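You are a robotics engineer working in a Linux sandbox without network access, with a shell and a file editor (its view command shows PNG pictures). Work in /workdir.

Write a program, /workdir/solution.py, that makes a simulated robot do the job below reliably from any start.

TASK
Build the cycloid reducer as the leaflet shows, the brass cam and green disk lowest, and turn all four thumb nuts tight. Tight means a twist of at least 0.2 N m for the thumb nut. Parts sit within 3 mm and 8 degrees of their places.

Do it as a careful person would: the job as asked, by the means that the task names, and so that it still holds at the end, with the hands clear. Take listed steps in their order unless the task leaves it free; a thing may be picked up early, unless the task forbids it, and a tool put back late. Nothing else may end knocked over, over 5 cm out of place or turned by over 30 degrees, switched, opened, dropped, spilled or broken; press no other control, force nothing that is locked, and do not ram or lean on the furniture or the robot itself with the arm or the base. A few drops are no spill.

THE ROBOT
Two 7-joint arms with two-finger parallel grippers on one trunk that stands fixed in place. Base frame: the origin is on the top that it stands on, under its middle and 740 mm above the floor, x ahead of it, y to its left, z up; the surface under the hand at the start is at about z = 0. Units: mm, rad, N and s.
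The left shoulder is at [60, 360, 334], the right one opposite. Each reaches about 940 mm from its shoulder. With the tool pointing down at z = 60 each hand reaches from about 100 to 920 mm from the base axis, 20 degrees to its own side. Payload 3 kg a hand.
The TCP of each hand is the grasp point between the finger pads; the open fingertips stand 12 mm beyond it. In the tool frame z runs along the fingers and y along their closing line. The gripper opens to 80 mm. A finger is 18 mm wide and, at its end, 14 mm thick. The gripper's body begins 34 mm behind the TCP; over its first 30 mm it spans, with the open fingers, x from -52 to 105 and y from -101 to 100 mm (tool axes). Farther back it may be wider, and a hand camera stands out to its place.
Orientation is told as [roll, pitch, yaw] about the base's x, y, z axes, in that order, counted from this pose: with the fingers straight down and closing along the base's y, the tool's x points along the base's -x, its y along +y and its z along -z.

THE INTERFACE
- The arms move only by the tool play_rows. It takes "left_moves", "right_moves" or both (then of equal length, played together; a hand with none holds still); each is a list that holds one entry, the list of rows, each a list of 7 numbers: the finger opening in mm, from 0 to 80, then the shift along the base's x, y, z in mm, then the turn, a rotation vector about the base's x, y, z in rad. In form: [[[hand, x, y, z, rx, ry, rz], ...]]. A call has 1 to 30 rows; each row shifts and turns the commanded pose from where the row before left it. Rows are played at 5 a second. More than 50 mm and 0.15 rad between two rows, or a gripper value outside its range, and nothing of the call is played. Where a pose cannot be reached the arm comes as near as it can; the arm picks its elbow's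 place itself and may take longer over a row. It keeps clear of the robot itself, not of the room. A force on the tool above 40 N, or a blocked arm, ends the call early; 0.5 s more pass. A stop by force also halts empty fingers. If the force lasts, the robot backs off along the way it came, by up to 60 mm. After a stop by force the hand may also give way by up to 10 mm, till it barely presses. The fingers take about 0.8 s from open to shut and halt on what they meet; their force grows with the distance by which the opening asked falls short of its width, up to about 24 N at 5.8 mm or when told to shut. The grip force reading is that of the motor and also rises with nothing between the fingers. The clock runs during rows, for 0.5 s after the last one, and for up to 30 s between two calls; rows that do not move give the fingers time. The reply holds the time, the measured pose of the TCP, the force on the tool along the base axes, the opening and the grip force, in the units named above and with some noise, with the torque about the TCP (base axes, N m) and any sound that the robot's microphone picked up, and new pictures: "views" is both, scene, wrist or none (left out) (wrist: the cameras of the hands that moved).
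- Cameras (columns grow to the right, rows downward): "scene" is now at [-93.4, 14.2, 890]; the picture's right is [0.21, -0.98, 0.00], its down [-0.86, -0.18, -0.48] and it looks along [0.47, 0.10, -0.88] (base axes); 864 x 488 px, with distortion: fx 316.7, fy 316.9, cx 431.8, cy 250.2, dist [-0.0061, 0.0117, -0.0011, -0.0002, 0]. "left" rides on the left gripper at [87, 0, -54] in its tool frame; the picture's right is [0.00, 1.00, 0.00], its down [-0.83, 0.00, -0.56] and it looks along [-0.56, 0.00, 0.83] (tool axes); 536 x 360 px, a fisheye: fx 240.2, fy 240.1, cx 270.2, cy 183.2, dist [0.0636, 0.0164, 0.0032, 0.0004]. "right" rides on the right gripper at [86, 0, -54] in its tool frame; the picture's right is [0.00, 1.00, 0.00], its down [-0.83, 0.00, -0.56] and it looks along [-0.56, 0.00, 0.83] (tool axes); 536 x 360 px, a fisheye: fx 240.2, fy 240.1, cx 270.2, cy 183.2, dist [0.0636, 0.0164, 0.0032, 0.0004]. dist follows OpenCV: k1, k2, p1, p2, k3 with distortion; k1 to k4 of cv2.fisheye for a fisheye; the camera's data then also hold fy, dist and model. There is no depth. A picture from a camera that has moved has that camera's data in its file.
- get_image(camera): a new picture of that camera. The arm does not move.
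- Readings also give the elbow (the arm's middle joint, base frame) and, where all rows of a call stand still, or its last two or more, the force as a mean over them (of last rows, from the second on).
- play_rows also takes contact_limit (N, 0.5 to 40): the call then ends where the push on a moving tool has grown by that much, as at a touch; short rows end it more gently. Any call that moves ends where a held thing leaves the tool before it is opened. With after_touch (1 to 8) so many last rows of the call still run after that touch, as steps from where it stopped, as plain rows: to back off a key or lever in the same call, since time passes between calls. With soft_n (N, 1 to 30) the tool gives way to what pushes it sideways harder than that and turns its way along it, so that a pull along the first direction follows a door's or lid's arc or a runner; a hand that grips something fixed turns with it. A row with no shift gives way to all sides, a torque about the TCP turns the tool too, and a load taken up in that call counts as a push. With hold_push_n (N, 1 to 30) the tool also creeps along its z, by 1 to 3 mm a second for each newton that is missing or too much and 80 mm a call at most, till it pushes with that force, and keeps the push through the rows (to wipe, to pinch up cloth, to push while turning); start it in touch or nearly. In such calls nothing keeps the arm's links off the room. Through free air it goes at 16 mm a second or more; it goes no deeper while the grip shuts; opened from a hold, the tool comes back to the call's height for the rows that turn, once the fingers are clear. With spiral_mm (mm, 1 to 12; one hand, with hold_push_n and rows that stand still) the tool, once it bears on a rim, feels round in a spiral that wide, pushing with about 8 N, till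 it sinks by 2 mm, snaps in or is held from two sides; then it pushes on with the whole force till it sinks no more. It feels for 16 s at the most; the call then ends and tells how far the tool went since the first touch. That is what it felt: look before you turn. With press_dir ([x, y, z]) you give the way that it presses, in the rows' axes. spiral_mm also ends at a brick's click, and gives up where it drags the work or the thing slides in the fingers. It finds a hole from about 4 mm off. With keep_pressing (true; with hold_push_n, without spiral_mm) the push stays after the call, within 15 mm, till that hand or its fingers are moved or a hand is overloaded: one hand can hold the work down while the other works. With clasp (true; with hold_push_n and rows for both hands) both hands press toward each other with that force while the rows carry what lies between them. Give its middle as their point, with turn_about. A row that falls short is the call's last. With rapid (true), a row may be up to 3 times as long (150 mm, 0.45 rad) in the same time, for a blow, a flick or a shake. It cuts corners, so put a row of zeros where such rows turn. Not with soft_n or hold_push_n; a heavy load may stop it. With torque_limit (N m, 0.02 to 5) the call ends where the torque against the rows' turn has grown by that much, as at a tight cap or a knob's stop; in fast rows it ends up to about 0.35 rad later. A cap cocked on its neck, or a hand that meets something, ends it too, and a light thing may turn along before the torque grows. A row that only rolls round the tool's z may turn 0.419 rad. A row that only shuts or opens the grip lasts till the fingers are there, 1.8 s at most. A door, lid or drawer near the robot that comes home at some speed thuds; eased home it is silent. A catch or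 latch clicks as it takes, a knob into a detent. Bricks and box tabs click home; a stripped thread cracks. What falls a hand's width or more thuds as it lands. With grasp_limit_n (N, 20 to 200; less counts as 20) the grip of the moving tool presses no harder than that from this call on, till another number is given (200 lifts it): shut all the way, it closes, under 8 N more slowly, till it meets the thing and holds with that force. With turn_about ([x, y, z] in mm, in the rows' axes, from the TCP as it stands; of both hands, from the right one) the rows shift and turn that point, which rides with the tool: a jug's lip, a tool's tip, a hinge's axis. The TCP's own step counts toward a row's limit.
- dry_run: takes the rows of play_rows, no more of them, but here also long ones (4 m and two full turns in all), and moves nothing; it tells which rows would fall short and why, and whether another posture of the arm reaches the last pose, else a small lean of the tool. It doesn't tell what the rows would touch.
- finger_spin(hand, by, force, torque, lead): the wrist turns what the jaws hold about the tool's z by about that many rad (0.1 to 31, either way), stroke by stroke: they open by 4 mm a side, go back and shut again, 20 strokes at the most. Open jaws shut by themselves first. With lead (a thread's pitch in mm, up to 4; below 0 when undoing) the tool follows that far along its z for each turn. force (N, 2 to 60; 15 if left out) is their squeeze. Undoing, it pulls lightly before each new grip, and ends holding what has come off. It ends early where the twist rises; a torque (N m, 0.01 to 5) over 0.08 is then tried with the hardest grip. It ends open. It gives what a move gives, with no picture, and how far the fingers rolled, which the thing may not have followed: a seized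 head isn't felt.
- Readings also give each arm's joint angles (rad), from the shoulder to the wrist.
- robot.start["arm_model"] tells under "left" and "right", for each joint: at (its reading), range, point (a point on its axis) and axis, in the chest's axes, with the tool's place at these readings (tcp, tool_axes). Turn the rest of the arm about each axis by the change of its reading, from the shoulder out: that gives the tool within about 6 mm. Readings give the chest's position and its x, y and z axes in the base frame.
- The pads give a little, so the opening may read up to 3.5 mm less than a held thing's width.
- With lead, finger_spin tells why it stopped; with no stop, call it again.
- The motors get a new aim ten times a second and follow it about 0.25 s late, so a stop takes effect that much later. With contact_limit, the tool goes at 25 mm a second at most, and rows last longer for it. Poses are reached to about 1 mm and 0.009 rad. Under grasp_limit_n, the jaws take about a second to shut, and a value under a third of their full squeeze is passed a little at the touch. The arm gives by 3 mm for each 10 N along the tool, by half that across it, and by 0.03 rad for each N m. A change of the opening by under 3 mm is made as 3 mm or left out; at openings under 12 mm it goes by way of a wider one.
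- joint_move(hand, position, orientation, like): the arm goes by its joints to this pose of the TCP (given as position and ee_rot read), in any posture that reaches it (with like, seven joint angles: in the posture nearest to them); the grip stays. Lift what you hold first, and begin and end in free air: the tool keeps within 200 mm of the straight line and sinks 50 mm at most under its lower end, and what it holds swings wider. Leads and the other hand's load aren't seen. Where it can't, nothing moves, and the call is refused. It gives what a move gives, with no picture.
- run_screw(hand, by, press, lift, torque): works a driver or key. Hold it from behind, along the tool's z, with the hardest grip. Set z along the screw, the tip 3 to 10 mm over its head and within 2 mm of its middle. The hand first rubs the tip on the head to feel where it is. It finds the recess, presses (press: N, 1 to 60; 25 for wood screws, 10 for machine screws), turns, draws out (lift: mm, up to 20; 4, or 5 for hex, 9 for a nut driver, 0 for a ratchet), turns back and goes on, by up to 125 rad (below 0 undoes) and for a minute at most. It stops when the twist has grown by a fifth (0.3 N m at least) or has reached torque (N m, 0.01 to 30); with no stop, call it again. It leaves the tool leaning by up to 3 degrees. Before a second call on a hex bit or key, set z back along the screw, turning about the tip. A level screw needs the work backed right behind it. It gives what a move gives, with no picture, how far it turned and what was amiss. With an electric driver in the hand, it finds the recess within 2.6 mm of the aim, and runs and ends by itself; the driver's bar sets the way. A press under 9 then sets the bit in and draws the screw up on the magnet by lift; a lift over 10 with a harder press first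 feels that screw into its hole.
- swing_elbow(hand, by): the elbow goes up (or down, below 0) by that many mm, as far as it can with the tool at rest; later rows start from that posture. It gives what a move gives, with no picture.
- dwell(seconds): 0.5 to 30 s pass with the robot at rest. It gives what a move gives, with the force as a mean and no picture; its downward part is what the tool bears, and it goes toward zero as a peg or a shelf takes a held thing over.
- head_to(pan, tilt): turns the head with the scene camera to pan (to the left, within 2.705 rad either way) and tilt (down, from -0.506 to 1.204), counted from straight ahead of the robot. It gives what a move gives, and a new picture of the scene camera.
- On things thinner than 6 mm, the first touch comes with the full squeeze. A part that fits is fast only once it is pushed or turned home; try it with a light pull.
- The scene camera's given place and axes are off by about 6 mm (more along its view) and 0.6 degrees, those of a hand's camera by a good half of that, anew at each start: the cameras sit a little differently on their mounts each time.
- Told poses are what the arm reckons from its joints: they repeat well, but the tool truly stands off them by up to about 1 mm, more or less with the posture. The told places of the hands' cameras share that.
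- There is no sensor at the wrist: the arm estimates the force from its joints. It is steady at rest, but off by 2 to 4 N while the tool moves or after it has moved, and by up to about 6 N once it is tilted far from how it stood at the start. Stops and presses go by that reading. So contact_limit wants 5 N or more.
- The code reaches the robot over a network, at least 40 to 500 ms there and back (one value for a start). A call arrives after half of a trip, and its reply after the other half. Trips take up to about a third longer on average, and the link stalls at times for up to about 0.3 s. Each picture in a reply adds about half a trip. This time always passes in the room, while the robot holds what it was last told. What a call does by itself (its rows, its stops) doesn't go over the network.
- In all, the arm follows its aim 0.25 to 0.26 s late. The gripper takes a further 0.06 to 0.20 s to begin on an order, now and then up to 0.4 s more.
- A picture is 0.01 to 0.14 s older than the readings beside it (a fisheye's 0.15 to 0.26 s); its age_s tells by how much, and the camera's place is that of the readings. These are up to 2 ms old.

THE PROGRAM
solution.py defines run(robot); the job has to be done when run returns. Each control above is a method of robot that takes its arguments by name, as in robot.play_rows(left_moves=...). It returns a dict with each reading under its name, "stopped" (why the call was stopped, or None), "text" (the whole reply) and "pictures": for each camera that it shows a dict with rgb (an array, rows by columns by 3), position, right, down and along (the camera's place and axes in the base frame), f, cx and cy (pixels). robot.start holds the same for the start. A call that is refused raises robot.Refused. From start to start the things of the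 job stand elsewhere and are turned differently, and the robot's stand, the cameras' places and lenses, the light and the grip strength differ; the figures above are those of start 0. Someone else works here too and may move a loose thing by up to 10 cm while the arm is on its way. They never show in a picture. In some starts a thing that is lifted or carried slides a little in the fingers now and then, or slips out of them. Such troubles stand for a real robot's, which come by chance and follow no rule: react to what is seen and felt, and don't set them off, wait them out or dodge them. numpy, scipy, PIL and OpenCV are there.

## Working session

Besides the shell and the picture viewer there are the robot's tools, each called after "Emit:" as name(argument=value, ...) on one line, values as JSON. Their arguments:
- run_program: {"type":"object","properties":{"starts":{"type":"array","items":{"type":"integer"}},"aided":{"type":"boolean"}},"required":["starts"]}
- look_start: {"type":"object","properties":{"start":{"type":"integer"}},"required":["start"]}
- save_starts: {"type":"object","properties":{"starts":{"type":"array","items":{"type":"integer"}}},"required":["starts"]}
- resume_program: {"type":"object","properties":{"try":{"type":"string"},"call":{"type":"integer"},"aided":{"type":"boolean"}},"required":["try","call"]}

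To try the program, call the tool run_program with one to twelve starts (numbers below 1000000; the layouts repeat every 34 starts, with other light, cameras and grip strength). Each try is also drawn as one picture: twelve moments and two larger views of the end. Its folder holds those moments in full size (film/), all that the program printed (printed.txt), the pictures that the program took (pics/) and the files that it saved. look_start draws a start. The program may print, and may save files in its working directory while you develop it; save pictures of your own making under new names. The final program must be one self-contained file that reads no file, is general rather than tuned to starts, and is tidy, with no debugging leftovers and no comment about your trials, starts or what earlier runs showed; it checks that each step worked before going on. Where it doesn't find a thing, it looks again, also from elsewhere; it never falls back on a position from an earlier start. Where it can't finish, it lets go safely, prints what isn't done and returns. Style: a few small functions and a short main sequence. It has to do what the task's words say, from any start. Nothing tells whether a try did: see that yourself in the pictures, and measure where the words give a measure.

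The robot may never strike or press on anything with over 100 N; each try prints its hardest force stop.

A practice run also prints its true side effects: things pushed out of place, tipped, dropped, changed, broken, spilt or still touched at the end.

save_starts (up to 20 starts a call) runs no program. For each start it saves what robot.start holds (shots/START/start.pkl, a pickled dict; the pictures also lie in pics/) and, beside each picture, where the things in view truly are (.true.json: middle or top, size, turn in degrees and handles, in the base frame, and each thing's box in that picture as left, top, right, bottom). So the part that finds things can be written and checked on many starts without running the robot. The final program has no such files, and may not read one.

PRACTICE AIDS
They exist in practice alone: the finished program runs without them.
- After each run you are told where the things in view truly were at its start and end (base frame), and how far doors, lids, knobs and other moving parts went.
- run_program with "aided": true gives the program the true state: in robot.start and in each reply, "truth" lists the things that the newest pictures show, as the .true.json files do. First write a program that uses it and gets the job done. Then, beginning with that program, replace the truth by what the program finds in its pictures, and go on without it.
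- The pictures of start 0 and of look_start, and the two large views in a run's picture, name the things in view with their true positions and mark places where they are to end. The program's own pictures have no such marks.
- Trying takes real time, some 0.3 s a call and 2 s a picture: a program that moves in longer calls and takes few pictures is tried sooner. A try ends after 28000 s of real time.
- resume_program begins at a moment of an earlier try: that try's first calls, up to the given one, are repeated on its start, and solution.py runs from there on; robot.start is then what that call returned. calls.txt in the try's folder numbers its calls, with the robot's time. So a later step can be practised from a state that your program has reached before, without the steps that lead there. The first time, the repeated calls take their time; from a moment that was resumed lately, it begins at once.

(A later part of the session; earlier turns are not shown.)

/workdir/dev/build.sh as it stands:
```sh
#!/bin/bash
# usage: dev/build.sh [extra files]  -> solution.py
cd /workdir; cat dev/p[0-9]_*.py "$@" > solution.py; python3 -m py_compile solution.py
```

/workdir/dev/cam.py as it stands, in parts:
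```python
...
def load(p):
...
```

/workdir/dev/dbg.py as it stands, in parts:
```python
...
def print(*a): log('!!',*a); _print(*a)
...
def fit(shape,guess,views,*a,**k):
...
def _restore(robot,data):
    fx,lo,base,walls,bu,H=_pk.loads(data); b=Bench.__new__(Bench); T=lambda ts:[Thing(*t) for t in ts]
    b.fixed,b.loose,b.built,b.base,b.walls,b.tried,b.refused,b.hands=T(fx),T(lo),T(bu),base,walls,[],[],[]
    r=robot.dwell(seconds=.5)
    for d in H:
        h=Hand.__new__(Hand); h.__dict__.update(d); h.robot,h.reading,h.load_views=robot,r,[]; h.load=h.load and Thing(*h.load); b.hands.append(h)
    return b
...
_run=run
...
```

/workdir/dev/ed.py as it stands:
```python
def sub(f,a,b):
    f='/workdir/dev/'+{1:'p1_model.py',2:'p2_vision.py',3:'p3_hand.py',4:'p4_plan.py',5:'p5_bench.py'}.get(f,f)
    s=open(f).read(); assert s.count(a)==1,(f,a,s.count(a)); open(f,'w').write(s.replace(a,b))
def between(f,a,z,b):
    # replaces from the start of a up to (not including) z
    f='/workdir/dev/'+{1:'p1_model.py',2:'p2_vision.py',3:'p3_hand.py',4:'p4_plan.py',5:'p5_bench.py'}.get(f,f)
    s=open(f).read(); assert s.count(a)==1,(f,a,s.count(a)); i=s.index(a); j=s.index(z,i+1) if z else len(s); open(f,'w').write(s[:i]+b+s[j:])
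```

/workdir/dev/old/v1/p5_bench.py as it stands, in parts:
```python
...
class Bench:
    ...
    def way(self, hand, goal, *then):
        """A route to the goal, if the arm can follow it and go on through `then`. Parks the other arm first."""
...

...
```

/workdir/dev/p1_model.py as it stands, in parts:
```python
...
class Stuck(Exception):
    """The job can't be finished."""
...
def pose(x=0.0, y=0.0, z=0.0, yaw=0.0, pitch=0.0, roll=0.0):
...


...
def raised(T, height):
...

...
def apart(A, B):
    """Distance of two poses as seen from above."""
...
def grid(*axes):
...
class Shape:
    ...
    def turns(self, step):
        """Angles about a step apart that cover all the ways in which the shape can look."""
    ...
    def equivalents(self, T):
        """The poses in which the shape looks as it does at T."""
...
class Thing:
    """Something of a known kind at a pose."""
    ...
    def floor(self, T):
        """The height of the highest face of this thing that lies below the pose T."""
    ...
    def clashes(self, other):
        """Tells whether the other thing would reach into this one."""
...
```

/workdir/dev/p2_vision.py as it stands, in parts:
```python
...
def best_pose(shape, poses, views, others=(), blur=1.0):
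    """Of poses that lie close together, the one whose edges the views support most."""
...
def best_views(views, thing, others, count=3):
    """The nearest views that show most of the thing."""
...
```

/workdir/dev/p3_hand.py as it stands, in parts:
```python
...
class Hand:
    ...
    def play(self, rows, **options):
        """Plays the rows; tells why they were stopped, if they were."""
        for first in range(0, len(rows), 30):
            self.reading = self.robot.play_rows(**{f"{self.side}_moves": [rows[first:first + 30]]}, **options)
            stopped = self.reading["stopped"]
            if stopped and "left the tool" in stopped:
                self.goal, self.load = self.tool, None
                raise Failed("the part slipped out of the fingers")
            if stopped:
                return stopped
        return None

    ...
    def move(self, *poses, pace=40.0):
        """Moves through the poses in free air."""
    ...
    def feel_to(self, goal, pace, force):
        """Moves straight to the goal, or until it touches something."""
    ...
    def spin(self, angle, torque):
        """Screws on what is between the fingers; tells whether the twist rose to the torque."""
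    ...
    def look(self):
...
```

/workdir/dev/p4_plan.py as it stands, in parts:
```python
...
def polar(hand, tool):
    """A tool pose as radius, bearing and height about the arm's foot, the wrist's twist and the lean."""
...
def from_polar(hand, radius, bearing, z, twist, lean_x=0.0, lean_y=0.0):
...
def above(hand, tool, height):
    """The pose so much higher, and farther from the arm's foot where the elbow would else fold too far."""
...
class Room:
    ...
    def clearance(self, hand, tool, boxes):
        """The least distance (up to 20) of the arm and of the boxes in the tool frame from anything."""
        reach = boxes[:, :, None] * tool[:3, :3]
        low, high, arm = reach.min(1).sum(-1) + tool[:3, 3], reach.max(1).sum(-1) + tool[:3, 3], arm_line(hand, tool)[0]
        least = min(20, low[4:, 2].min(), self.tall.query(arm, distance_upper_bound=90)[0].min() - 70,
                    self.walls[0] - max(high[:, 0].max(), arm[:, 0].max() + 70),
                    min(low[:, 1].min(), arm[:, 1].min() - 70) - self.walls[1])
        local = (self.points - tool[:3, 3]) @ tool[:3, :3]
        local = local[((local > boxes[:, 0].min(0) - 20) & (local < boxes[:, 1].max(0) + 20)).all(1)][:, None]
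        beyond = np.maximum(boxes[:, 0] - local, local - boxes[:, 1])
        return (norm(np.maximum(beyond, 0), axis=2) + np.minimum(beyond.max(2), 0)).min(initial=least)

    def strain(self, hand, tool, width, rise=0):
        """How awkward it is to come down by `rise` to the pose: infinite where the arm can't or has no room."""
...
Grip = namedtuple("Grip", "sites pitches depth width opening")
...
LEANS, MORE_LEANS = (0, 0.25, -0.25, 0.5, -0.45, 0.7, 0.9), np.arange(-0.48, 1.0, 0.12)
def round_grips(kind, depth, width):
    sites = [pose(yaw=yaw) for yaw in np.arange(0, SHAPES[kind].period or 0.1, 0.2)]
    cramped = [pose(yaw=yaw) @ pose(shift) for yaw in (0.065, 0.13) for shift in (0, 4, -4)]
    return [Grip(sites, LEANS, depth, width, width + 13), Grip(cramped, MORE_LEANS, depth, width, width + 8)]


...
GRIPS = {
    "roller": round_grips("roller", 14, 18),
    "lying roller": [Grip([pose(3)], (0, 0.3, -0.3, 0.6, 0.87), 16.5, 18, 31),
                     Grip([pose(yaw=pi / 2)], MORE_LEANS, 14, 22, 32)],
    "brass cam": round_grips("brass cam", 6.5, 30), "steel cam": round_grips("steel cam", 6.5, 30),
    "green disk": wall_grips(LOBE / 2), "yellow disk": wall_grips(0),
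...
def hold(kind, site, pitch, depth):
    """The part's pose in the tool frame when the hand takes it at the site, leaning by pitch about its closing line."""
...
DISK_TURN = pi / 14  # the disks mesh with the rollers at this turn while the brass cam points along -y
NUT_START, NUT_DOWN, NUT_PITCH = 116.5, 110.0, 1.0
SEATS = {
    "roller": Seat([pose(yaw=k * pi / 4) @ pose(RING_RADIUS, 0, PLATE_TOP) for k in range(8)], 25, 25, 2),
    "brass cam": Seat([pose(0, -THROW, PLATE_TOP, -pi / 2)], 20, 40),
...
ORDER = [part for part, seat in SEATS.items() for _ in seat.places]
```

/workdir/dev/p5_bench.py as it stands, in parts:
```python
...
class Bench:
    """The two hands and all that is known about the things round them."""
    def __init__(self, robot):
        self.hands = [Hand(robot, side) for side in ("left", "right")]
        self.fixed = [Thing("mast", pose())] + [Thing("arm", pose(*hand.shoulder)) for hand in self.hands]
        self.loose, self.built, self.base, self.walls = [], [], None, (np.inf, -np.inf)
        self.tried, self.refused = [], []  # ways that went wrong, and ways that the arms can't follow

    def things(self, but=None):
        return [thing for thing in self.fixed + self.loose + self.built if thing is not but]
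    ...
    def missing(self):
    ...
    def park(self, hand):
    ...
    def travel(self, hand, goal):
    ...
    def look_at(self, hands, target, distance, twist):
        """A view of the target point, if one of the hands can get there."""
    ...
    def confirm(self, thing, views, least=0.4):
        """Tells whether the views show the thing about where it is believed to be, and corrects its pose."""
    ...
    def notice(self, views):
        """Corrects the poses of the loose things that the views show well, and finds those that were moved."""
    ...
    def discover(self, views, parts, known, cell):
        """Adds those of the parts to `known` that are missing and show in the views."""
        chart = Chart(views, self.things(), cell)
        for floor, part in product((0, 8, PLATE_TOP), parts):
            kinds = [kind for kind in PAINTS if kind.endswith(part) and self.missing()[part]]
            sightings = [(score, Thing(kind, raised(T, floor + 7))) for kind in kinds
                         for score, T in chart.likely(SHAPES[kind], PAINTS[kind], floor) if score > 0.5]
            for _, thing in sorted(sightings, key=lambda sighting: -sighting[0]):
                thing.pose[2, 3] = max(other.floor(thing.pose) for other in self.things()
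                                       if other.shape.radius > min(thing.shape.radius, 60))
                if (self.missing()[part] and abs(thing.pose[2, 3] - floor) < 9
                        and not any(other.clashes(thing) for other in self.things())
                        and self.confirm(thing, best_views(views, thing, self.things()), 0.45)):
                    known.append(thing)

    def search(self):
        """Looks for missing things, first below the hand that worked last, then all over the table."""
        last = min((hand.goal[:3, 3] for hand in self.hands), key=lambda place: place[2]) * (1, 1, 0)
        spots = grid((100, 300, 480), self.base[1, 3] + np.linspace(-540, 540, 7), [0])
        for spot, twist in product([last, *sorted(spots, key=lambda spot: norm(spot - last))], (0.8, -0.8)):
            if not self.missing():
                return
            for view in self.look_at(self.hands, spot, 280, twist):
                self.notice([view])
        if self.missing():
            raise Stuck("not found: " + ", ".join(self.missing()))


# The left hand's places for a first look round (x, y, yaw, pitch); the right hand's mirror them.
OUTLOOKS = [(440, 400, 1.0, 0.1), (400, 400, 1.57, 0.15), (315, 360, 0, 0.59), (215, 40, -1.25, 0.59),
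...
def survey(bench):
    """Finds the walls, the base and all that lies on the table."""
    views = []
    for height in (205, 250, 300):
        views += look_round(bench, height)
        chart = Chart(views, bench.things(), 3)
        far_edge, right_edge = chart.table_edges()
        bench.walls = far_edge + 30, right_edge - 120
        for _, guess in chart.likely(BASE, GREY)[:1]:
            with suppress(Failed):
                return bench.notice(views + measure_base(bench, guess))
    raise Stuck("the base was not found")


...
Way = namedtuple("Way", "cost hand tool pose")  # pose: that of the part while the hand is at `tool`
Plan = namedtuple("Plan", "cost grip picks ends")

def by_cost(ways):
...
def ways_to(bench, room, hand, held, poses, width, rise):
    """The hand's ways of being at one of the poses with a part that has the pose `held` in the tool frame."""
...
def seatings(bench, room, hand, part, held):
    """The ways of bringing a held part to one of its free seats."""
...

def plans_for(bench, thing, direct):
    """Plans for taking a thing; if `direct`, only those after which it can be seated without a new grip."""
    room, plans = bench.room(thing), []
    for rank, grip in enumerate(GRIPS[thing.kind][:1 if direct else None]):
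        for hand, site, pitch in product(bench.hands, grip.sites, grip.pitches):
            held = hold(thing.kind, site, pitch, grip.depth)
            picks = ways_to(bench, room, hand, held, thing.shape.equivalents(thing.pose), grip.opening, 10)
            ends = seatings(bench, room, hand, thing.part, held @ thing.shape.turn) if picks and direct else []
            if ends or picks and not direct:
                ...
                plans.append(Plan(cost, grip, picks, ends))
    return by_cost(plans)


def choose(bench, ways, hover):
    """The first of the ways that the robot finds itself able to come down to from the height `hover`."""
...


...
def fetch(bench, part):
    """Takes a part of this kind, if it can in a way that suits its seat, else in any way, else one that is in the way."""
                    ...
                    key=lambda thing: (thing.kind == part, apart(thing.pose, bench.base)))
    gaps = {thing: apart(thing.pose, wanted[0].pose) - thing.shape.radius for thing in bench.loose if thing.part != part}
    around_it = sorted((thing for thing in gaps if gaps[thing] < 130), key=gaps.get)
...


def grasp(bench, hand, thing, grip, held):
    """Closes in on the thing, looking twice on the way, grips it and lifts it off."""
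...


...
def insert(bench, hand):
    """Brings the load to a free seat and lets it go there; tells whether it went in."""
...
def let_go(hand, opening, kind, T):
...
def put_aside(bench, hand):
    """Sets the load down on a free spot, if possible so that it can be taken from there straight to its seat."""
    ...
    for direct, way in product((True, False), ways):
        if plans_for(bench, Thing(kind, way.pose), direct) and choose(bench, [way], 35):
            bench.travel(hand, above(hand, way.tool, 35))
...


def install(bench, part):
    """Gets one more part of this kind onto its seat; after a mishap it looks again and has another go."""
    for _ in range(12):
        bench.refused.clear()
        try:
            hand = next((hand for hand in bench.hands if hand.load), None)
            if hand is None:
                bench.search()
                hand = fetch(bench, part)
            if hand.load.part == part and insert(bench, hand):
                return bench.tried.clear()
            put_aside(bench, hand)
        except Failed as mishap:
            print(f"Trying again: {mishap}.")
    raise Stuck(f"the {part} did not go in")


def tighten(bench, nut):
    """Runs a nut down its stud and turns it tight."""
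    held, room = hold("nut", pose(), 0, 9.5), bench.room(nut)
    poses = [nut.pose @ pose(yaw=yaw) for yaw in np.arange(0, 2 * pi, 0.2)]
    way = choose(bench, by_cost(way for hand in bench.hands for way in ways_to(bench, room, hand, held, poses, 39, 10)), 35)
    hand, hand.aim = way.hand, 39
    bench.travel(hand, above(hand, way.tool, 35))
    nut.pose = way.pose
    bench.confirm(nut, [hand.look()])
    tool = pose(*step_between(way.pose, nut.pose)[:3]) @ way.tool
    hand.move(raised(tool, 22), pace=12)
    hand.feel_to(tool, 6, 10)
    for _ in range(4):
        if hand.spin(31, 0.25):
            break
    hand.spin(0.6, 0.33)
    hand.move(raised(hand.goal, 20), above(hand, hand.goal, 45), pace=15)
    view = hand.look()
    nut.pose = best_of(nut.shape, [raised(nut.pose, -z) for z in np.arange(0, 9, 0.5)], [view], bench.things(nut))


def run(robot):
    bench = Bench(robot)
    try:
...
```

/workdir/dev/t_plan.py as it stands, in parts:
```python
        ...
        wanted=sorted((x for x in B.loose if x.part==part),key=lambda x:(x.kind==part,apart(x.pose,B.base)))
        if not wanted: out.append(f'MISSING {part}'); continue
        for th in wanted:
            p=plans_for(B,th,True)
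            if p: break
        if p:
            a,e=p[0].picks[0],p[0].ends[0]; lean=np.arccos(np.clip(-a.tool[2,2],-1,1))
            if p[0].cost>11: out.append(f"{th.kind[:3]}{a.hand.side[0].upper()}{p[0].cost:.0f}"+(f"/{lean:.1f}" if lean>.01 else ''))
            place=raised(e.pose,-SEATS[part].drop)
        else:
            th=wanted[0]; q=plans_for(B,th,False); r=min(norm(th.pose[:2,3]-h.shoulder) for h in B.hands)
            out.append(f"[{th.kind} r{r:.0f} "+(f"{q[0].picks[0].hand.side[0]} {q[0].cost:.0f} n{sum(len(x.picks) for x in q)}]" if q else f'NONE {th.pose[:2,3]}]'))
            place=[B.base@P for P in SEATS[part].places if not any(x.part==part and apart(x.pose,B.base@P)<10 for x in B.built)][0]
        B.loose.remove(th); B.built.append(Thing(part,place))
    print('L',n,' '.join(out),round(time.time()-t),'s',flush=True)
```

```bash
cd /workdir/dev; python3 - <<'E'
from ed import *
# arm radius, richer spare grips
sub(4,"self.tall.query(arm, distance_upper_bound=90)[0].min() - 70,","self.tall.query(arm, distance_upper_bound=80)[0].min() - 55,")
sub(4,"for yaw in (0.065, 0.13) for shift in (0, 4, -4)]","for yaw in (0, 0.1) for shift in (0, 3, -3, 5.5, -5.5)]")
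sub(4,'''                     Grip([pose(yaw=pi / 2)], MORE_LEANS, 14, 22, 32)],''','''                     Grip([pose(x) for x in (0, 4, -4)], MORE_LEANS, 13.5, 18, 28),
                     Grip([pose(yaw=pi / 2)], MORE_LEANS, 14, 22, 32)],''')
sub(3,'''            if stopped and "left the tool" in stopped:''','''            if self.load and (self.width < 5 or "left the tool" in (stopped or "")):''')
sub(5,"        self.tried, self.refused = [], []  # ways that went wrong, and ways that the arms can't follow\n",
"        self.tried, self.refused = [], []  # ways that went wrong, and ways that the arms can't follow\n        self.unfound = Counter()\n")
between(5,"            for _, thing in sorted(sightings","    def search(",'''            for score, thing in sorted(sightings, key=lambda sighting: -sighting[0]):
                larger = [other for other in self.things() if other.shape.radius > min(thing.shape.radius, 60)]
                thing.pose[2, 3] = max(other.floor(thing.pose) for other in larger)
                if (self.missing()[part] and abs(thing.pose[2, 3] - floor) < 9 and apart(thing.pose, self.base) < 650
                        and not any(other.clashes(thing) for other in self.things())
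                        and self.confirm(thing, best_views(views, thing, self.things()), max(0.3, 1.02 - score))):
                    known.append(thing)

''')
between(5,"    def search(","# The left hand's places",'''    def search(self, part):
        """Looks for things that have gone missing, first below the hand that worked last, then all over the table."""
        if not any(thing.part == part for thing in self.loose):
            del self.unfound[part]
        last = min((hand.goal[:3, 3] for hand in self.hands), key=lambda place: place[2]) * (1, 1, 0)
        spots = grid((100, 300, 480), self.base[1, 3] + np.linspace(-540, 540, 7), [0])
        for spot, twist in product([last, *sorted(spots, key=lambda spot: norm(spot - last))], (0.8, -0.8)):
            for view in self.look_at(self.hands, spot, 280, twist) if self.missing() - self.unfound else []:
                self.notice([view])
        self.unfound = self.missing()


''')
sub(5,"bench.walls = far_edge + 30, right_edge - 120","bench.walls = far_edge + 30, right_edge - 100")
between(5,"def plans_for(","def choose(",'''def plans_for(bench, thing, grip, direct):
    """Plans for taking a thing with a grip; if `direct`, only those after which it can be seated as it is held."""
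    room, plans = bench.room(thing), []
    for hand, site, pitch in product(bench.hands, grip.sites, grip.pitches):
        held = hold(thing.kind, site, pitch, grip.depth)
        picks = ways_to(bench, room, hand, held, thing.shape.equivalents(thing.pose), grip.opening, 10)
        ends = seatings(bench, room, hand, thing.part, held @ thing.shape.turn) if picks and direct else []
        if ends or picks and not direct:
            cost = 6 * abs(pitch) + hand.goal[2, 3] / 400 + sum(way.cost for way in picks[:1] + ends[:1])
            plans.append(Plan(cost, picks, ends))
    return by_cost(plans)


''')
sub(5,'"cost grip picks ends"','"cost picks ends"')
between(5,"    gaps = {thing:","def grasp(",'''    if not wanted:
        raise Stuck(f"the {part} was not found")
    gaps = {thing: apart(thing.pose, wanted[0].pose) - thing.shape.radius for thing in bench.loose if thing.part != part}
    around_it = sorted((thing for thing in gaps if gaps[thing] < 130), key=gaps.get)
    for thing, grip, direct in ([(thing, GRIPS[thing.kind][0], True) for thing in wanted]
                                + [(thing, grip, False) for thing in wanted + around_it for grip in GRIPS[thing.kind]]):
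        for plan in plans_for(bench, thing, grip, direct):
            pick = choose(bench, plan.picks, 100)
            if pick and (not direct or choose(bench, plan.ends, 35)):
                bench.tried.append(pick)
                thing.pose = pick.pose
                grasp(bench, pick.hand, thing, grip, inv(pick.tool) @ pick.pose)
                return bench.tried.pop().hand
    raise Stuck(f"the {part} cannot be reached")


''')
sub(5,"plans_for(bench, Thing(kind, way.pose), direct)","plans_for(bench, Thing(kind, way.pose), GRIPS[kind][0], direct)")
between(5,"def install(",None,'''def install(bench, part):
    """Gets one more part of this kind onto its seat, or else one step nearer to it; tells which."""
    hand = next((hand for hand in bench.hands if hand.load), None)
    if hand is None:
        bench.search(part)
        hand = fetch(bench, part)
    if hand.load.part == part and insert(bench, hand):
        return True
    put_aside(bench, hand)
    return False


def tighten(bench, nut):
    """Runs a nut down its stud and turns it tight; tells whether it is felt to be tight and seen to be down."""
    grip, room = GRIPS["nut"][0], bench.room(nut)
    held = hold("nut", pose(), 0, grip.depth)
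    sweeps = {hand: [from_polar(hand, *polar(hand, nut.pose @ inv(held))[:3], twist) for twist in np.linspace(-0.3, -2.6, 9)]
              for hand in bench.hands}
    hand = min(sweeps, key=lambda hand: sum(min(room.strain(hand, T, grip.opening), 99) for T in sweeps[hand]))
    hand.aim = grip.opening
    bench.travel(hand, above(hand, sweeps[hand][0], 35))
    locate_nut(bench, hand, nut)
    tool = pose(*nut.pose[:3, 3] - (sweeps[hand][0] @ held)[:3, 3]) @ sweeps[hand][0]
    hand.move(raised(tool, 22), pace=12)
    hand.feel_to(tool, 6, 10)
    lowest, tight = tool[2, 3] - (nut.pose[2, 3] - NUT_DOWN) - 1.5, False
    while not tight and hand.goal[2, 3] > lowest + 0.2:
        tight = hand.spin(min(31, 2 * pi * (hand.goal[2, 3] - lowest) / NUT_PITCH), 1.25 * TIGHT)
    tight = hand.spin(0.5, 1.6 * TIGHT) or tight or hand.spin(0.5, 1.1 * TIGHT)
    hand.move(raised(hand.goal, 20), above(hand, hand.goal, 45), pace=15)
    locate_nut(bench, hand, nut)
    return tight and nut.pose[2, 3] < NUT_DOWN + 2


def locate_nut(bench, hand, nut):
    """Looks how far down its stud a nut is."""
    views, others = [hand.look()], bench.things(nut)
    poses = [raised(nut.pose, z - nut.pose[2, 3]) @ pose(yaw=yaw)
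             for z in np.arange(NUT_DOWN - 1, NUT_START + 3, 0.75) for yaw in nut.shape.turns(0.1)]
    nut.pose, match = fit(nut.shape, best_pose(nut.shape, poses, views, others), views, (0.5, 0.5, 1, 0.001, 0.001, 0.1), others)


def persist(bench, step, what, goes):
    """Has so many goes at a step, each from what is then seen and felt; tells whether it was done."""
    bench.tried.clear()
    for _ in range(goes):
        bench.refused.clear()
        try:
            if step(bench, what):
                return True
        except Failed as mishap:
            print(f"Trying again: {mishap}.")
    return False


def withdraw(bench):
    """Sets down what is still held and takes both hands out of the way."""
    for hand in sorted(bench.hands, key=lambda hand: not hand.load):
        with suppress(Failed, Stuck):
            if hand.load:
                put_aside(bench, hand)
        with suppress(Failed):
            if hand.load:
                hand.feel_to(raised(hand.goal, -hand.goal[2, 3]), 6, 8)
                let_go(hand, hand.width + 11, hand.load.kind, hand.tool @ hand.load.pose)
        with suppress(Failed):
            bench.park(hand)


def run(robot):
    bench = Bench(robot)
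    try:
        survey(bench)
        for part in ORDER:
            if not persist(bench, install, part, 14):
                raise Stuck(f"the {part} did not go in")
        slack = [nut for nut in bench.built[-4:] if not persist(bench, tighten, nut, 3)]
        print(f"Not done: {len(slack)} of the nuts did not come tight." if slack else "The reducer is built and tight.")
    except Stuck as trouble:
        print(f"Not done: {trouble}. Still to fit: {', '.join(ORDER[len(bench.built):])}. No nut is tight yet.")
    finally:
        withdraw(bench)
''')
sub(4,"NUT_START, NUT_DOWN, NUT_PITCH = 116.5, 110.0, 1.0\n","NUT_START, NUT_DOWN, NUT_PITCH = 116.5, 110.0, 1.0\nTIGHT = 0.2  # N m\n")
sub('dbg.py',"b.fixed,b.loose,b.built,b.base,b.walls,b.tried,b.refused,b.hands=T(fx),T(lo),T(bu),base,walls,[],[],[]","b.fixed,b.loose,b.built,b.base,b.walls,b.tried,b.refused,b.hands,b.unfound=T(fx),T(lo),T(bu),base,walls,[],[],[],Counter()")
sub('t_plan.py',"p=plans_for(B,th,True)","p=plans_for(B,th,GRIPS[th.kind][0],True)")
sub('t_plan.py',"q=plans_for(B,th,False)","q=next((q for g in GRIPS[th.kind] for q in [plans_for(B,th,g,False)] if q),None)")
E
cat >> dbg.py <<'E'
def _resume(robot):
    bench=_restore(robot,STATE); globals()['Bench']=lambda r:bench; globals()['survey']=lambda b:None
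    rest=ORDER[len(bench.built):]; _all=list(ORDER)
    class _O(list):
        def __iter__(s): return iter(rest)
    globals()['ORDER']=_O(_all); _run(robot)
E
export OMP_NUM_THREADS=1 OPENBLAS_NUM_THREADS=1; python3 t_plan.py 18 & python3 t_plan.py 13; wait; cd ..; dev/build.sh dev/dbg.py; sed -n '/def spin/,/def look/p' dev/p3_hand.py
```

```text
L 13 [lying roller r112 l 7 n2] 76 s
L 18 rolR12/0.9 [roller r152 l 5 n8] [yellow disk r223 r 1 n11] [bearing r130 l 6 n3] MISSING nut 84 s
    def spin(self, angle, torque):
        """Screws on what is between the fingers; tells whether the twist rose to the torque."""
        self.reading = self.robot.finger_spin(hand=self.side, by=angle, force=15, torque=torque, lead=NUT_PITCH)
        self.goal, self.aim = self.tool, self.width
        return "torque" in (self.reading["stopped"] or "")

    def look(self):
```

```bash
cd /workdir/dev; python3 - <<'E'
from ed import *
sub(5,'''    while not tight and hand.goal[2, 3] > lowest + 0.2:
        tight = hand.spin(min(31, 2 * pi * (hand.goal[2, 3] - lowest) / NUT_PITCH), 1.25 * TIGHT)
''','''    for _ in range(6):
        angle = 2 * pi * (hand.goal[2, 3] - lowest) / NUT_PITCH
        tight = tight or angle > 1 and hand.spin(min(31, angle), 1.25 * TIGHT)
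''')
E
cd ..; dev/build.sh dev/dbg.py; (nohup sh -c 'for i in $(seq 60); do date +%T; ps -eo rss,pcpu,cmd | grep python3 | grep -v grep | awk "{printf \"%d/%d \", \$1/1000, \$2}"; echo; sleep 60; done' > /tmp/top.txt 2>&1 &)
```

```text
(no output)
```

Emit:
run_program(starts=[0,1,18,13,4,8,10,25], aided=true)

```text
start 0: the program ran to its end; ended at 747 s after 469 calls; force stops 1, the hardest at 40 N; side effects: none; picture: runs/037_start0/film.png
truly, at the start (base frame, mm): ring roller middle [474.0, -75.0, 11.0], turned -143.0 degrees; ring roller middle [381.0, 250.0, 11.0], turned 65.0 degrees; ring roller middle [483.0, -258.0, 11.0], turned 158.0 degrees; ring roller middle [174.0, -188.0, 11.0], turned 86.0 degrees; ring roller middle [186.0, 186.0, 11.0], turned -83.0 degrees; ring roller middle [138.0, 151.0, 11.0], turned 52.0 degrees; ring roller middle [202.0, 67.0, 11.0], turned -37.0 degrees; ring roller middle [514.0, 67.0, 11.0], turned 7.0 degrees; brass cam middle [202.0, 590.0, 5.0], turned 43.0 degrees; lobed disk middle [354.0, 548.0, 4.0], turned -170.0 degrees; steel cam middle [478.0, 193.0, 5.0], turned 58.0 degrees; lobed disk middle [247.0, 388.0, 4.0], turned -9.0 degrees; output flange middle [418.0, 49.0, 25.0], turned 168.0 degrees; ball bearing middle [91.0, -165.0, 6.0], turned -36.0 degrees; spider cover middle [419.0, 356.0, 4.0], turned -168.0 degrees; thumb nut middle [262.0, -329.0, 6.0], turned -37.0 degrees
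truly, at the end (base frame, mm): ring roller middle [270.0, 190.0, 89.0], turned -110.0 degrees; ring roller middle [310.0, 94.0, 89.0], turned 51.0 degrees; ring roller middle [270.0, 110.0, 89.0], turned 171.0 degrees; ring roller middle [350.0, 190.0, 89.0], turned 52.0 degrees; ring roller middle [310.0, 206.0, 89.0], turned -71.0 degrees; ring roller middle [254.0, 150.0, 89.0], turned 29.0 degrees; ring roller middle [366.0, 150.0, 89.0], turned -20.0 degrees; ring roller middle [350.0, 110.0, 89.0], turned 92.0 degrees; lobed disk middle [310.0, 146.0, 82.0], turned 65.0 degrees; lobed disk middle [312.0, 154.0, 91.0], turned 12.0 degrees; output flange middle [310.0, 151.0, 105.0], turned 167.0 degrees; ball bearing middle [90.0, -166.0, 6.0], turned -35.0 degrees; spider cover middle [419.0, 356.0, 4.0], turned -168.0 degrees; thumb nut middle [262.0, -329.0, 6.0], turned -37.0 degrees; thumb nut middle [190.0, -259.0, 6.0], turned -10.0 degrees; thumb nut middle [69.0, 47.0, 6.0], turned 92.0 degrees
Trying again: the roller is gone.
Trying again: the right hand did not get to its place.
Trying again: the left hand did not get to its place.
Trying again: the left hand did not get to its place.
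Trying again: the left hand did not get to its place.
Trying again: the left hand did not get to its place.
Trying again: the left hand did not get to its place.
Trying again: the left hand did not get to its place.
Trying again: the left hand did not get to its place.
Trying again: the left hand did not get to its place.
Trying again: the left hand did not get to its place.
Trying again: the left hand did not get to its place.
Trying again: the left hand did not get to its place.
Trying again: the left hand did not get to its place.
Trying again: the left hand did not get to its place.
Trying again: the left hand did not get to its place.
Not done: the bearing did not go in. Still to fit: bearing, cover, nut, nut, nut, nut. No nut is tight yet.
calls 469 cpu 98

start 1: the program ran to its end; ended at 595 s after 297 calls; force stops 11, the hardest at 52 N; side effects: none; picture: runs/037_start1/film.png
truly, at the start (base frame, mm): ring roller middle [396.0, 163.0, 11.0], turned 131.0 degrees; ring roller middle [40.0, -171.0, 11.0], turned 140.0 degrees; ring roller middle [435.0, -19.0, 11.0], turned -141.0 degrees; ring roller middle [49.0, 62.0, 11.0], turned 137.0 degrees; ring roller middle [425.0, 31.0, 11.0], turned 14.0 degrees; ring roller middle [263.0, 119.0, 19.0], turned -37.0 degrees; ring roller middle [152.0, 90.0, 11.0], turned -100.0 degrees; ring roller middle [191.0, -232.0, 11.0], turned 100.0 degrees; brass cam middle [260.0, 540.0, 5.0], turned -61.0 degrees; lobed disk middle [30.0, 558.0, 4.0], turned 3.0 degrees; steel cam middle [319.0, 411.0, 5.0], turned -14.0 degrees; lobed disk middle [423.0, 422.0, 4.0], turned -174.0 degrees; output flange middle [351.0, -10.0, 25.0], turned 75.0 degrees; ball bearing middle [460.0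, -205.0, 6.0], turned 143.0 degrees; spider cover middle [410.0, 262.0, 4.0], turned 177.0 degrees; thumb nut middle [74.0, -93.0, 6.0], turned 20.0 degrees
truly, at the end (base frame, mm): ring roller middle [316.0, 200.0, 89.0], turned 107.0 degrees; ring roller middle [40.0, -171.0, 11.0], turned 140.0 degrees; ring roller middle [221.0, 240.0, 89.0], turned -74.0 degrees; ring roller middle [260.0, 144.0, 89.0], turned 13.0 degrees; ring roller middle [260.0, 256.0, 89.0], turned 81.0 degrees; ring roller middle [263.0, 119.0, 19.0], turned -37.0 degrees; ring roller middle [204.0, 200.0, 89.0], turned -68.0 degrees; ring roller middle [191.0, -232.0, 11.0], turned 100.0 degrees; brass cam middle [260.0, 540.0, 5.0], turned -61.0 degrees; lobed disk middle [30.0, 558.0, 4.0], turned 3.0 degrees; steel cam middle [319.0, 411.0, 5.0], turned -14.0 degrees; lobed disk middle [423.0, 422.0, 4.0], turned -174.0 degrees; output flange middle [351.0, -10.0, 25.0], turned 75.0 degrees; ball bearing middle [460.0, -205.0, 6.0], turned 143.0 degrees; spider cover middle [410.0, 262.0, 4.0], turned 177.0 degrees; thumb nut middle [74.0, -93.0, 6.0], turned 20.0 degrees
Trying again: the left hand did not get to its place.
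Trying again: the left hand did not get to its place.
Trying again: the left hand did not get to its place.
Trying again: the roller is gone.
Trying again: the roller is not quite where it was.
Trying again: the roller is not quite where it was.
Trying again: the right hand did not get to its place.
Trying again: the right hand did not get to its place.
Trying again: the right hand did not get to its place.
Trying again: the right hand did not get to its place.
Trying again: the right hand did not get to its place.
Trying again: the right hand did not get to its place.
Trying again: the roller is not quite where it was.
Trying again: the left hand did not get to its place.
Trying again: the left hand did not get to its place.
Trying again: the left hand did not get to its place.
Trying again: the left hand did not get to its place.
Trying again: the left hand did not get to its place.
Trying again: the left hand did not get to its place.
Trying again: the left hand did not get to its place.
Not done: the roller did not go in. Still to fit: roller, roller, roller, brass cam, green disk, steel cam, yellow disk, flange, bearing, cover, nut, nut, nut, nut. No nut is tight yet.
calls 297 cpu 115

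start 18: the program ran to its end; ended at 748 s after 323 calls; force stops 0; side effects: none; picture: runs/037_start18/film.png
truly, at the start (base frame, mm): ring roller middle [334.0, -738.0, 11.0], turned 133.0 degrees; ring roller middle [321.0, -412.0, 11.0], turned 50.0 degrees; ring roller middle [302.0, -316.0, 11.0], turned 158.0 degrees; ring roller middle [469.0, -474.0, 11.0], turned 16.0 degrees; ring roller middle [377.0, -580.0, 11.0], turned -107.0 degrees; ring roller middle [141.0, -232.0, 11.0], turned -75.0 degrees; ring roller middle [469.0, -368.0, 11.0], turned -163.0 degrees; ring roller middle [153.0, -508.0, 11.0], turned -111.0 degrees; brass cam middle [400.0, 211.0, 5.0], turned -1.0 degrees; lobed disk middle [82.0, -143.0, 4.0], turned -77.0 degrees; steel cam middle [392.0, -304.0, 5.0], turned -155.0 degrees; lobed disk middle [133.0, 150.0, 4.0], turned -146.0 degrees; output flange middle [492.0, -621.0, 25.0], turned -175.0 degrees; ball bearing middle [173.0, -298.0, 6.0], turned 119.0 degrees; spider cover middle [334.0, 7.0, 4.0], turned 159.0 degrees; thumb nut middle [443.0, -539.0, 6.0], turned -52.0 degrees
truly, at the end (base frame, mm): ring roller middle [220.0, -239.0, 89.0], turned 167.0 degrees; ring roller middle [317.0, -200.0, 89.0], turned 60.0 degrees; ring roller middle [260.0, -144.0, 89.0], turned -80.0 degrees; ring roller middle [300.0, -240.0, 89.0], turned 141.0 degrees; ring roller middle [204.0, -200.0, 89.0], turned -96.0 degrees; ring roller middle [141.0, -232.0, 11.0], turned -75.0 degrees; ring roller middle [300.0, -160.0, 89.0], turned 17.0 degrees; ring roller middle [260.0, -256.0, 89.0], turned 1.0 degrees; brass cam middle [400.0, 211.0, 5.0], turned -1.0 degrees; lobed disk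 middle [519.0, 22.0, 4.0], turned -17.0 degrees; steel cam middle [392.0, -304.0, 5.0], turned -155.0 degrees; lobed disk middle [133.0, 150.0, 4.0], turned -146.0 degrees; output flange middle [492.0, -621.0, 25.0], turned -175.0 degrees; ball bearing middle [173.0, -298.0, 6.0], turned 119.0 degrees; spider cover middle [334.0, 7.0, 4.0], turned 159.0 degrees; thumb nut middle [443.0, -539.0, 6.0], turned -52.0 degrees
Trying again: the roller is not on its seat.
Trying again: the roller is gone.
Trying again: the roller is not on its seat.
Not done: the roller cannot be reached. Still to fit: roller, brass cam, green disk, steel cam, yellow disk, flange, bearing, cover, nut, nut, nut, nut. No nut is tight yet.
calls 323 cpu 143

start 13: the program ran to its end; ended at 294 s after 163 calls; force stops 1, the hardest at 40 N; side effects: none; picture: runs/037_start13/film.png
truly, at the start (base frame, mm): ring roller middle [481.0, -223.0, 11.0], turned -175.0 degrees; ring roller middle [438.0, -246.0, 11.0], turned -44.0 degrees; ring roller middle [196.0, -226.0, 11.0], turned -68.0 degrees; ring roller middle [165.0, -402.0, 9.0], turned -108.0 degrees; ring roller middle [112.0, -232.0, 11.0], turned -176.0 degrees; ring roller middle [371.0, -306.0, 11.0], turned 31.0 degrees; ring roller middle [400.0, -184.0, 11.0], turned -117.0 degrees; ring roller middle [417.0, -499.0, 11.0], turned 164.0 degrees; brass cam middle [301.0, 179.0, 5.0], turned -134.0 degrees; lobed disk middle [82.0, -115.0, 4.0], turned -2.0 degrees; steel cam middle [345.0, 44.0, 5.0], turned -94.0 degrees; lobed disk middle [104.0, 120.0, 4.0], turned 156.0 degrees; output flange middle [347.0, -712.0, 25.0], turned 129.0 degrees; ball bearing middle [486.0, -433.0, 6.0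], turned -126.0 degrees; spider cover middle [453.0, 33.0, 4.0], turned -89.0 degrees; thumb nut middle [478.0, -588.0, 6.0], turned 130.0 degrees
truly, at the end (base frame, mm): ring roller middle [481.0, -223.0, 11.0], turned -175.0 degrees; ring roller middle [438.0, -246.0, 11.0], turned -44.0 degrees; ring roller middle [194.0, -226.0, 11.0], turned -68.0 degrees; ring roller middle [165.0, -402.0, 9.0], turned -108.0 degrees; ring roller middle [112.0, -232.0, 11.0], turned -176.0 degrees; ring roller middle [371.0, -306.0, 11.0], turned 31.0 degrees; ring roller middle [271.0, -189.0, 89.0], turned -51.0 degrees; ring roller middle [417.0, -499.0, 11.0], turned 164.0 degrees; brass cam middle [301.0, 179.0, 5.0], turned -134.0 degrees; lobed disk middle [82.0, -115.0, 4.0], turned -2.0 degrees; steel cam middle [345.0, 44.0, 5.0], turned -94.0 degrees; lobed disk middle [104.0, 120.0, 4.0], turned 156.0 degrees; output flange middle [347.0, -712.0, 25.0], turned 129.0 degrees; ball bearing middle [486.0, -433.0, 6.0], turned -126.0 degrees; spider cover middle [453.0, 33.0, 4.0], turned -89.0 degrees; thumb nut middle [478.0, -588.0, 6.0], turned 130.0 degrees
Trying again: the right hand did not get to its place.
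Trying again: the roller is not on its seat.
Trying again: the left hand did not get to its place.
Trying again: the left hand did not get to its place.
Trying again: the left hand did not get to its place.
Trying again: the left hand did not get to its place.
Trying again: the left hand did not get to its place.
Trying again: the left hand did not get to its place.
Trying again: the left hand did not get to its place.
Trying again: the left hand did not get to its place.
Trying again: the left hand did not get to its place.
Trying again: the left hand did not get to its place.
Trying again: the left hand did not get to its place.
Trying again: the left hand did not get to its place.
Trying again: the left hand did not get to its place.
Trying again: the left hand did not get to its place.
Not done: the roller did not go in. Still to fit: roller, roller, roller, roller, roller, roller, roller, brass cam, green disk, steel cam, yellow disk, flange, bearing, cover, nut, nut, nut, nut. No nut is tight yet.
calls 163 cpu 78

start 4: the program ran to its end; ended at 1793 s after 557 calls; force stops 0; side effects: none; picture: runs/037_start4/film.png
truly, at the start (base frame, mm): ring roller middle [401.0, -164.0, 11.0], turned -122.0 degrees; ring roller middle [417.0, 18.0, 11.0], turned 136.0 degrees; ring roller middle [282.0, -313.0, 11.0], turned 122.0 degrees; ring roller middle [373.0, -363.0, 11.0], turned 125.0 degrees; ring roller middle [491.0, 21.0, 11.0], turned 132.0 degrees; ring roller middle [470.0, -254.0, 11.0], turned -8.0 degrees; ring roller middle [296.0, 221.0, 11.0], turned -121.0 degrees; brass cam middle [88.0, 188.0, 5.0], turned 170.0 degrees; lobed disk middle [390.0, 258.0, 4.0], turned -83.0 degrees; steel cam middle [69.0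, 64.0, 5.0], turned -5.0 degrees; lobed disk middle [272.0, 575.0, 4.0], turned 154.0 degrees; output flange middle [461.0, 116.0, 25.0], turned -112.0 degrees; ball bearing middle [402.0, -71.0, 6.0], turned -80.0 degrees; spider cover middle [511.0, 451.0, 4.0], turned 163.0 degrees; thumb nut middle [477.0, -65.0, 6.0], turned -166.0 degrees; thumb nut middle [415.0, -288.0, 6.0], turned -147.0 degrees
truly, at the end (base frame, mm): ring roller middle [270.0, 140.0, 89.0], turned -88.0 degrees; ring roller middle [254.0, 100.0, 89.0], turned 149.0 degrees; ring roller middle [350.0, 60.0, 89.0], turned 164.0 degrees; ring roller middle [350.0, 140.0, 89.0], turned -179.0 degrees; ring roller middle [310.0, 156.0, 89.0], turned 144.0 degrees; ring roller middle [270.0, 60.0, 89.0], turned 3.0 degrees; ring roller middle [366.0, 100.0, 89.0], turned 91.0 degrees; ring roller middle [310.0, 44.0, 89.0], turned 107.0 degrees; lobed disk middle [311.0, 99.0, 82.0], turned -142.0 degrees; lobed disk middle [309.0, 104.0, 91.0], turned 167.0 degrees; output flange middle [310.0, 100.0, 105.0], turned -141.0 degrees; ball bearing middle [310.0, 100.0, 108.0], turned -69.0 degrees; spider cover middle [310.0, 100.0, 107.0], turned 0.0 degrees; thumb nut middle [367.0, 43.0, 117.0], turned -169.0 degrees; thumb nut middle [253.0, 157.0, 117.0], turned -98.0 degrees; thumb nut middle [253.0, 43.0, 117.0], turned -81.0 degrees
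Trying again: the cover is gone.
The reducer is built and tight.
calls 557 cpu 122

start 8: the program ran to its end; ended at 2205 s after 874 calls; force stops 0; side effects: none; picture: runs/037_start8/film.png
truly, at the start (base frame, mm): ring roller middle [530.0, -245.0, 11.0], turned -122.0 degrees; ring roller middle [217.0, -83.0, 11.0], turned 158.0 degrees; ring roller middle [262.0, -204.0, 17.0], turned 12.0 degrees; ring roller middle [284.0, -530.0, 11.0], turned 103.0 degrees; ring roller middle [513.0, -136.0, 11.0], turned 82.0 degrees; ring roller middle [166.0, -52.0, 11.0], turned -34.0 degrees; ring roller middle [180.0, -371.0, 11.0], turned 104.0 degrees; ring roller middle [408.0, -60.0, 11.0], turned 76.0 degrees; brass cam middle [107.0, 25.0, 5.0], turned 116.0 degrees; lobed disk middle [265.0, 319.0, 4.0], turned -97.0 degrees; steel cam middle [566.0, 235.0, 5.0], turned 18.0 degrees; lobed disk middle [77.0, 178.0, 4.0], turned 89.0 degrees; output flange middle [432.0, -298.0, 25.0], turned -148.0 degrees; ball bearing middle [476.0, -43.0, 6.0], turned -83.0 degrees; spider cover middle [351.0, 147.0, 4.0], turned 121.0 degrees; thumb nut middle [568.0, -306.0, 6.0], turned 33.0 degrees
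truly, at the end (base frame, mm): ring roller middle [366.0, -50.0, 89.0], turned 58.0 degrees; ring roller middle [310.0, 6.0, 89.0], turned -178.0 degrees; ring roller middle [350.0, -10.0, 89.0], turned -167.0 degrees; ring roller middle [310.0, -106.0, 89.0], turned 3.0 degrees; ring roller middle [271.0, -90.0, 89.0], turned -146.0 degrees; ring roller middle [254.0, -50.0, 89.0], turned 144.0 degrees; lobed disk middle [309.0, -52.0, 82.0], turned -39.0 degrees; lobed disk middle [309.0, -48.0, 91.0], turned -141.0 degrees; output flange middle [311.0, -50.0, 105.0], turned -141.0 degrees; ball bearing middle [310.0, -50.0, 108.0], turned -119.0 degrees; spider cover middle [310.0, -51.0, 107.0], turned 90.0 degrees; thumb nut middle [367.0, -107.0, 117.0], turned 48.0 degrees; thumb nut middle [253.0, 7.0, 117.0], turned -135.0 degrees; thumb nut middle [367.0, 7.0, 117.0], turned 62.0 degrees; thumb nut middle [253.0, -107.0, 117.0], turned -14.0 degrees
Trying again: the roller is not quite where it was.
Trying again: the roller was missed.
Trying again: the roller was missed.
Trying again: the roller was missed.
Trying again: the roller is not on its seat.
Trying again: the roller is gone.
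Trying again: the roller is not quite where it was.
The reducer is built and tight.
calls 874 cpu 194

start 10: the program ran to its end; ended at 791 s after 316 calls; force stops 1, the hardest at 40 N; side effects: none; picture: runs/037_start10/film.png
truly, at the start (base frame, mm): ring roller middle [123.0, 13.0, 11.0], turned 51.0 degrees; ring roller middle [188.0, -361.0, 9.0], turned -56.0 degrees; ring roller middle [426.0, -233.0, 11.0], turned 57.0 degrees; ring roller middle [145.0, -31.0, 11.0], turned -100.0 degrees; ring roller middle [359.0, -54.0, 11.0], turned -134.0 degrees; ring roller middle [134.0, -87.0, 11.0], turned 121.0 degrees; ring roller middle [94.0, -177.0, 11.0], turned -156.0 degrees; ring roller middle [524.0, -489.0, 11.0], turned -159.0 degrees; brass cam middle [391.0, 184.0, 5.0], turned -19.0 degrees; lobed disk middle [214.0, 220.0, 4.0], turned 53.0 degrees; steel cam middle [431.0, -45.0, 5.0], turned 109.0 degrees; lobed disk middle [169.0, 496.0, 4.0], turned -42.0 degrees; output flange middle [384.0, 41.0, 25.0], turned -162.0 degrees; ball bearing middle [389.0, -376.0, 6.0], turned 3.0 degrees; spider cover middle [434.0, 306.0, 4.0], turned -95.0 degrees; thumb nut middle [84.0, -126.0, 6.0], turned 3.0 degrees
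truly, at the end (base frame, mm): ring roller middle [316.0, 0.0, 89.0], turned -17.0 degrees; ring roller middle [188.0, -361.0, 9.0], turned -56.0 degrees; ring roller middle [220.0, 40.0, 89.0], turned 101.0 degrees; ring roller middle [300.0, -40.0, 89.0], turned -156.0 degrees; ring roller middle [260.0, -56.0, 89.0], turned 171.0 degrees; ring roller middle [204.0, 0.0, 89.0], turned 111.0 degrees; ring roller middle [299.0, 40.0, 89.0], turned -154.0 degrees; ring roller middle [260.0, 56.0, 89.0], turned -47.0 degrees; brass cam middle [391.0, 184.0, 5.0], turned -19.0 degrees; lobed disk middle [214.0, 220.0, 4.0], turned 53.0 degrees; steel cam middle [431.0, -45.0, 5.0], turned 109.0 degrees; lobed disk middle [169.0, 496.0, 4.0], turned -42.0 degrees; output flange middle [384.0, 41.0, 25.0], turned -162.0 degrees; ball bearing middle [389.0, -376.0, 6.0], turned 3.0 degrees; spider cover middle [434.0, 306.0, 4.0], turned -95.0 degrees; thumb nut middle [84.0, -126.0, 6.0], turned 3.0 degrees
Trying again: the roller is gone.
Trying again: the roller is gone.
Trying again: the roller is gone.
Trying again: the roller is not quite where it was.
Trying again: the left hand did not get to its place.
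Not done: the roller cannot be reached. Still to fit: roller, brass cam, green disk, steel cam, yellow disk, flange, bearing, cover, nut, nut, nut, nut. No nut is tight yet.
calls 316 cpu 185

start 25: the program ran to its end; ended at 646 s after 329 calls; force stops 14, the hardest at 56 N; side effects: none; picture: runs/037_start25/film.png
truly, at the start (base frame, mm): ring roller middle [403.0, -73.0, 11.0], turned 56.0 degrees; ring roller middle [427.0, -255.0, 11.0], turned -172.0 degrees; ring roller middle [458.0, -184.0, 11.0], turned 81.0 degrees; ring roller middle [434.0, -292.0, 11.0], turned -112.0 degrees; ring roller middle [136.0, -21.0, 11.0], turned -18.0 degrees; ring roller middle [317.0, 157.0, 9.0], turned 164.0 degrees; ring roller middle [165.0, 54.0, 11.0], turned 173.0 degrees; ring roller middle [207.0, -7.0, 11.0], turned 142.0 degrees; brass cam middle [227.0, 43.0, 5.0], turned 171.0 degrees; lobed disk middle [148.0, 180.0, 4.0], turned -164.0 degrees; steel cam middle [431.0, 114.0, 5.0], turned -94.0 degrees; lobed disk middle [205.0, 467.0, 4.0], turned 140.0 degrees; output flange middle [527.0, -319.0, 25.0], turned -144.0 degrees; ball bearing middle [423.0, 45.0, 6.0], turned 115.0 degrees; spider cover middle [478.0, 410.0, 4.0], turned -71.0 degrees; thumb nut middle [399.0, -166.0, 6.0], turned -107.0 degrees
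truly, at the end (base frame, mm): ring roller middle [310.0, 106.0, 89.0], turned 114.0 degrees; ring roller middle [350.0, 90.0, 89.0], turned 167.0 degrees; ring roller middle [270.0, 90.0, 89.0], turned 126.0 degrees; ring roller middle [270.0, 10.0, 89.0], turned -78.0 degrees; ring roller middle [350.0, 10.0, 89.0], turned -29.0 degrees; ring roller middle [366.0, 50.0, 89.0], turned -105.0 degrees; ring roller middle [254.0, 51.0, 89.0], turned -91.0 degrees; ring roller middle [310.0, -6.0, 89.0], turned 164.0 degrees; brass cam middle [227.0, 43.0, 5.0], turned 171.0 degrees; lobed disk middle [148.0, 180.0, 4.0], turned -164.0 degrees; steel cam middle [431.0, 114.0, 5.0], turned -94.0 degrees; lobed disk middle [205.0, 467.0, 4.0], turned 140.0 degrees; output flange middle [527.0, -319.0, 25.0], turned -144.0 degrees; ball bearing middle [423.0, 45.0, 6.0], turned 115.0 degrees; spider cover middle [478.0, 410.0, 4.0], turned -71.0 degrees; thumb nut middle [399.0, -166.0, 6.0], turned -107.0 degrees
Trying again: the left hand did not get to its place.
Trying again: the left hand did not get to its place.
Trying again: the left hand did not get to its place.
Trying again: the left hand did not get to its place.
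Trying again: the left hand did not get to its place.
Trying again: the left hand did not get to its place.
Trying again: the left hand did not get to its place.
Trying again: the left hand did not get to its place.
Trying again: the left hand did not get to its place.
Trying again: the left hand did not get to its place.
Trying again: the left hand did not get to its place.
Trying again: the left hand did not get to its place.
Trying again: the left hand did not get to its place.
Trying again: the left hand did not get to its place.
Not done: the brass cam did not go in. Still to fit: brass cam, green disk, steel cam, yellow disk, flange, bearing, cover, nut, nut, nut, nut. No nut is tight yet.
calls 329 cpu 119
```

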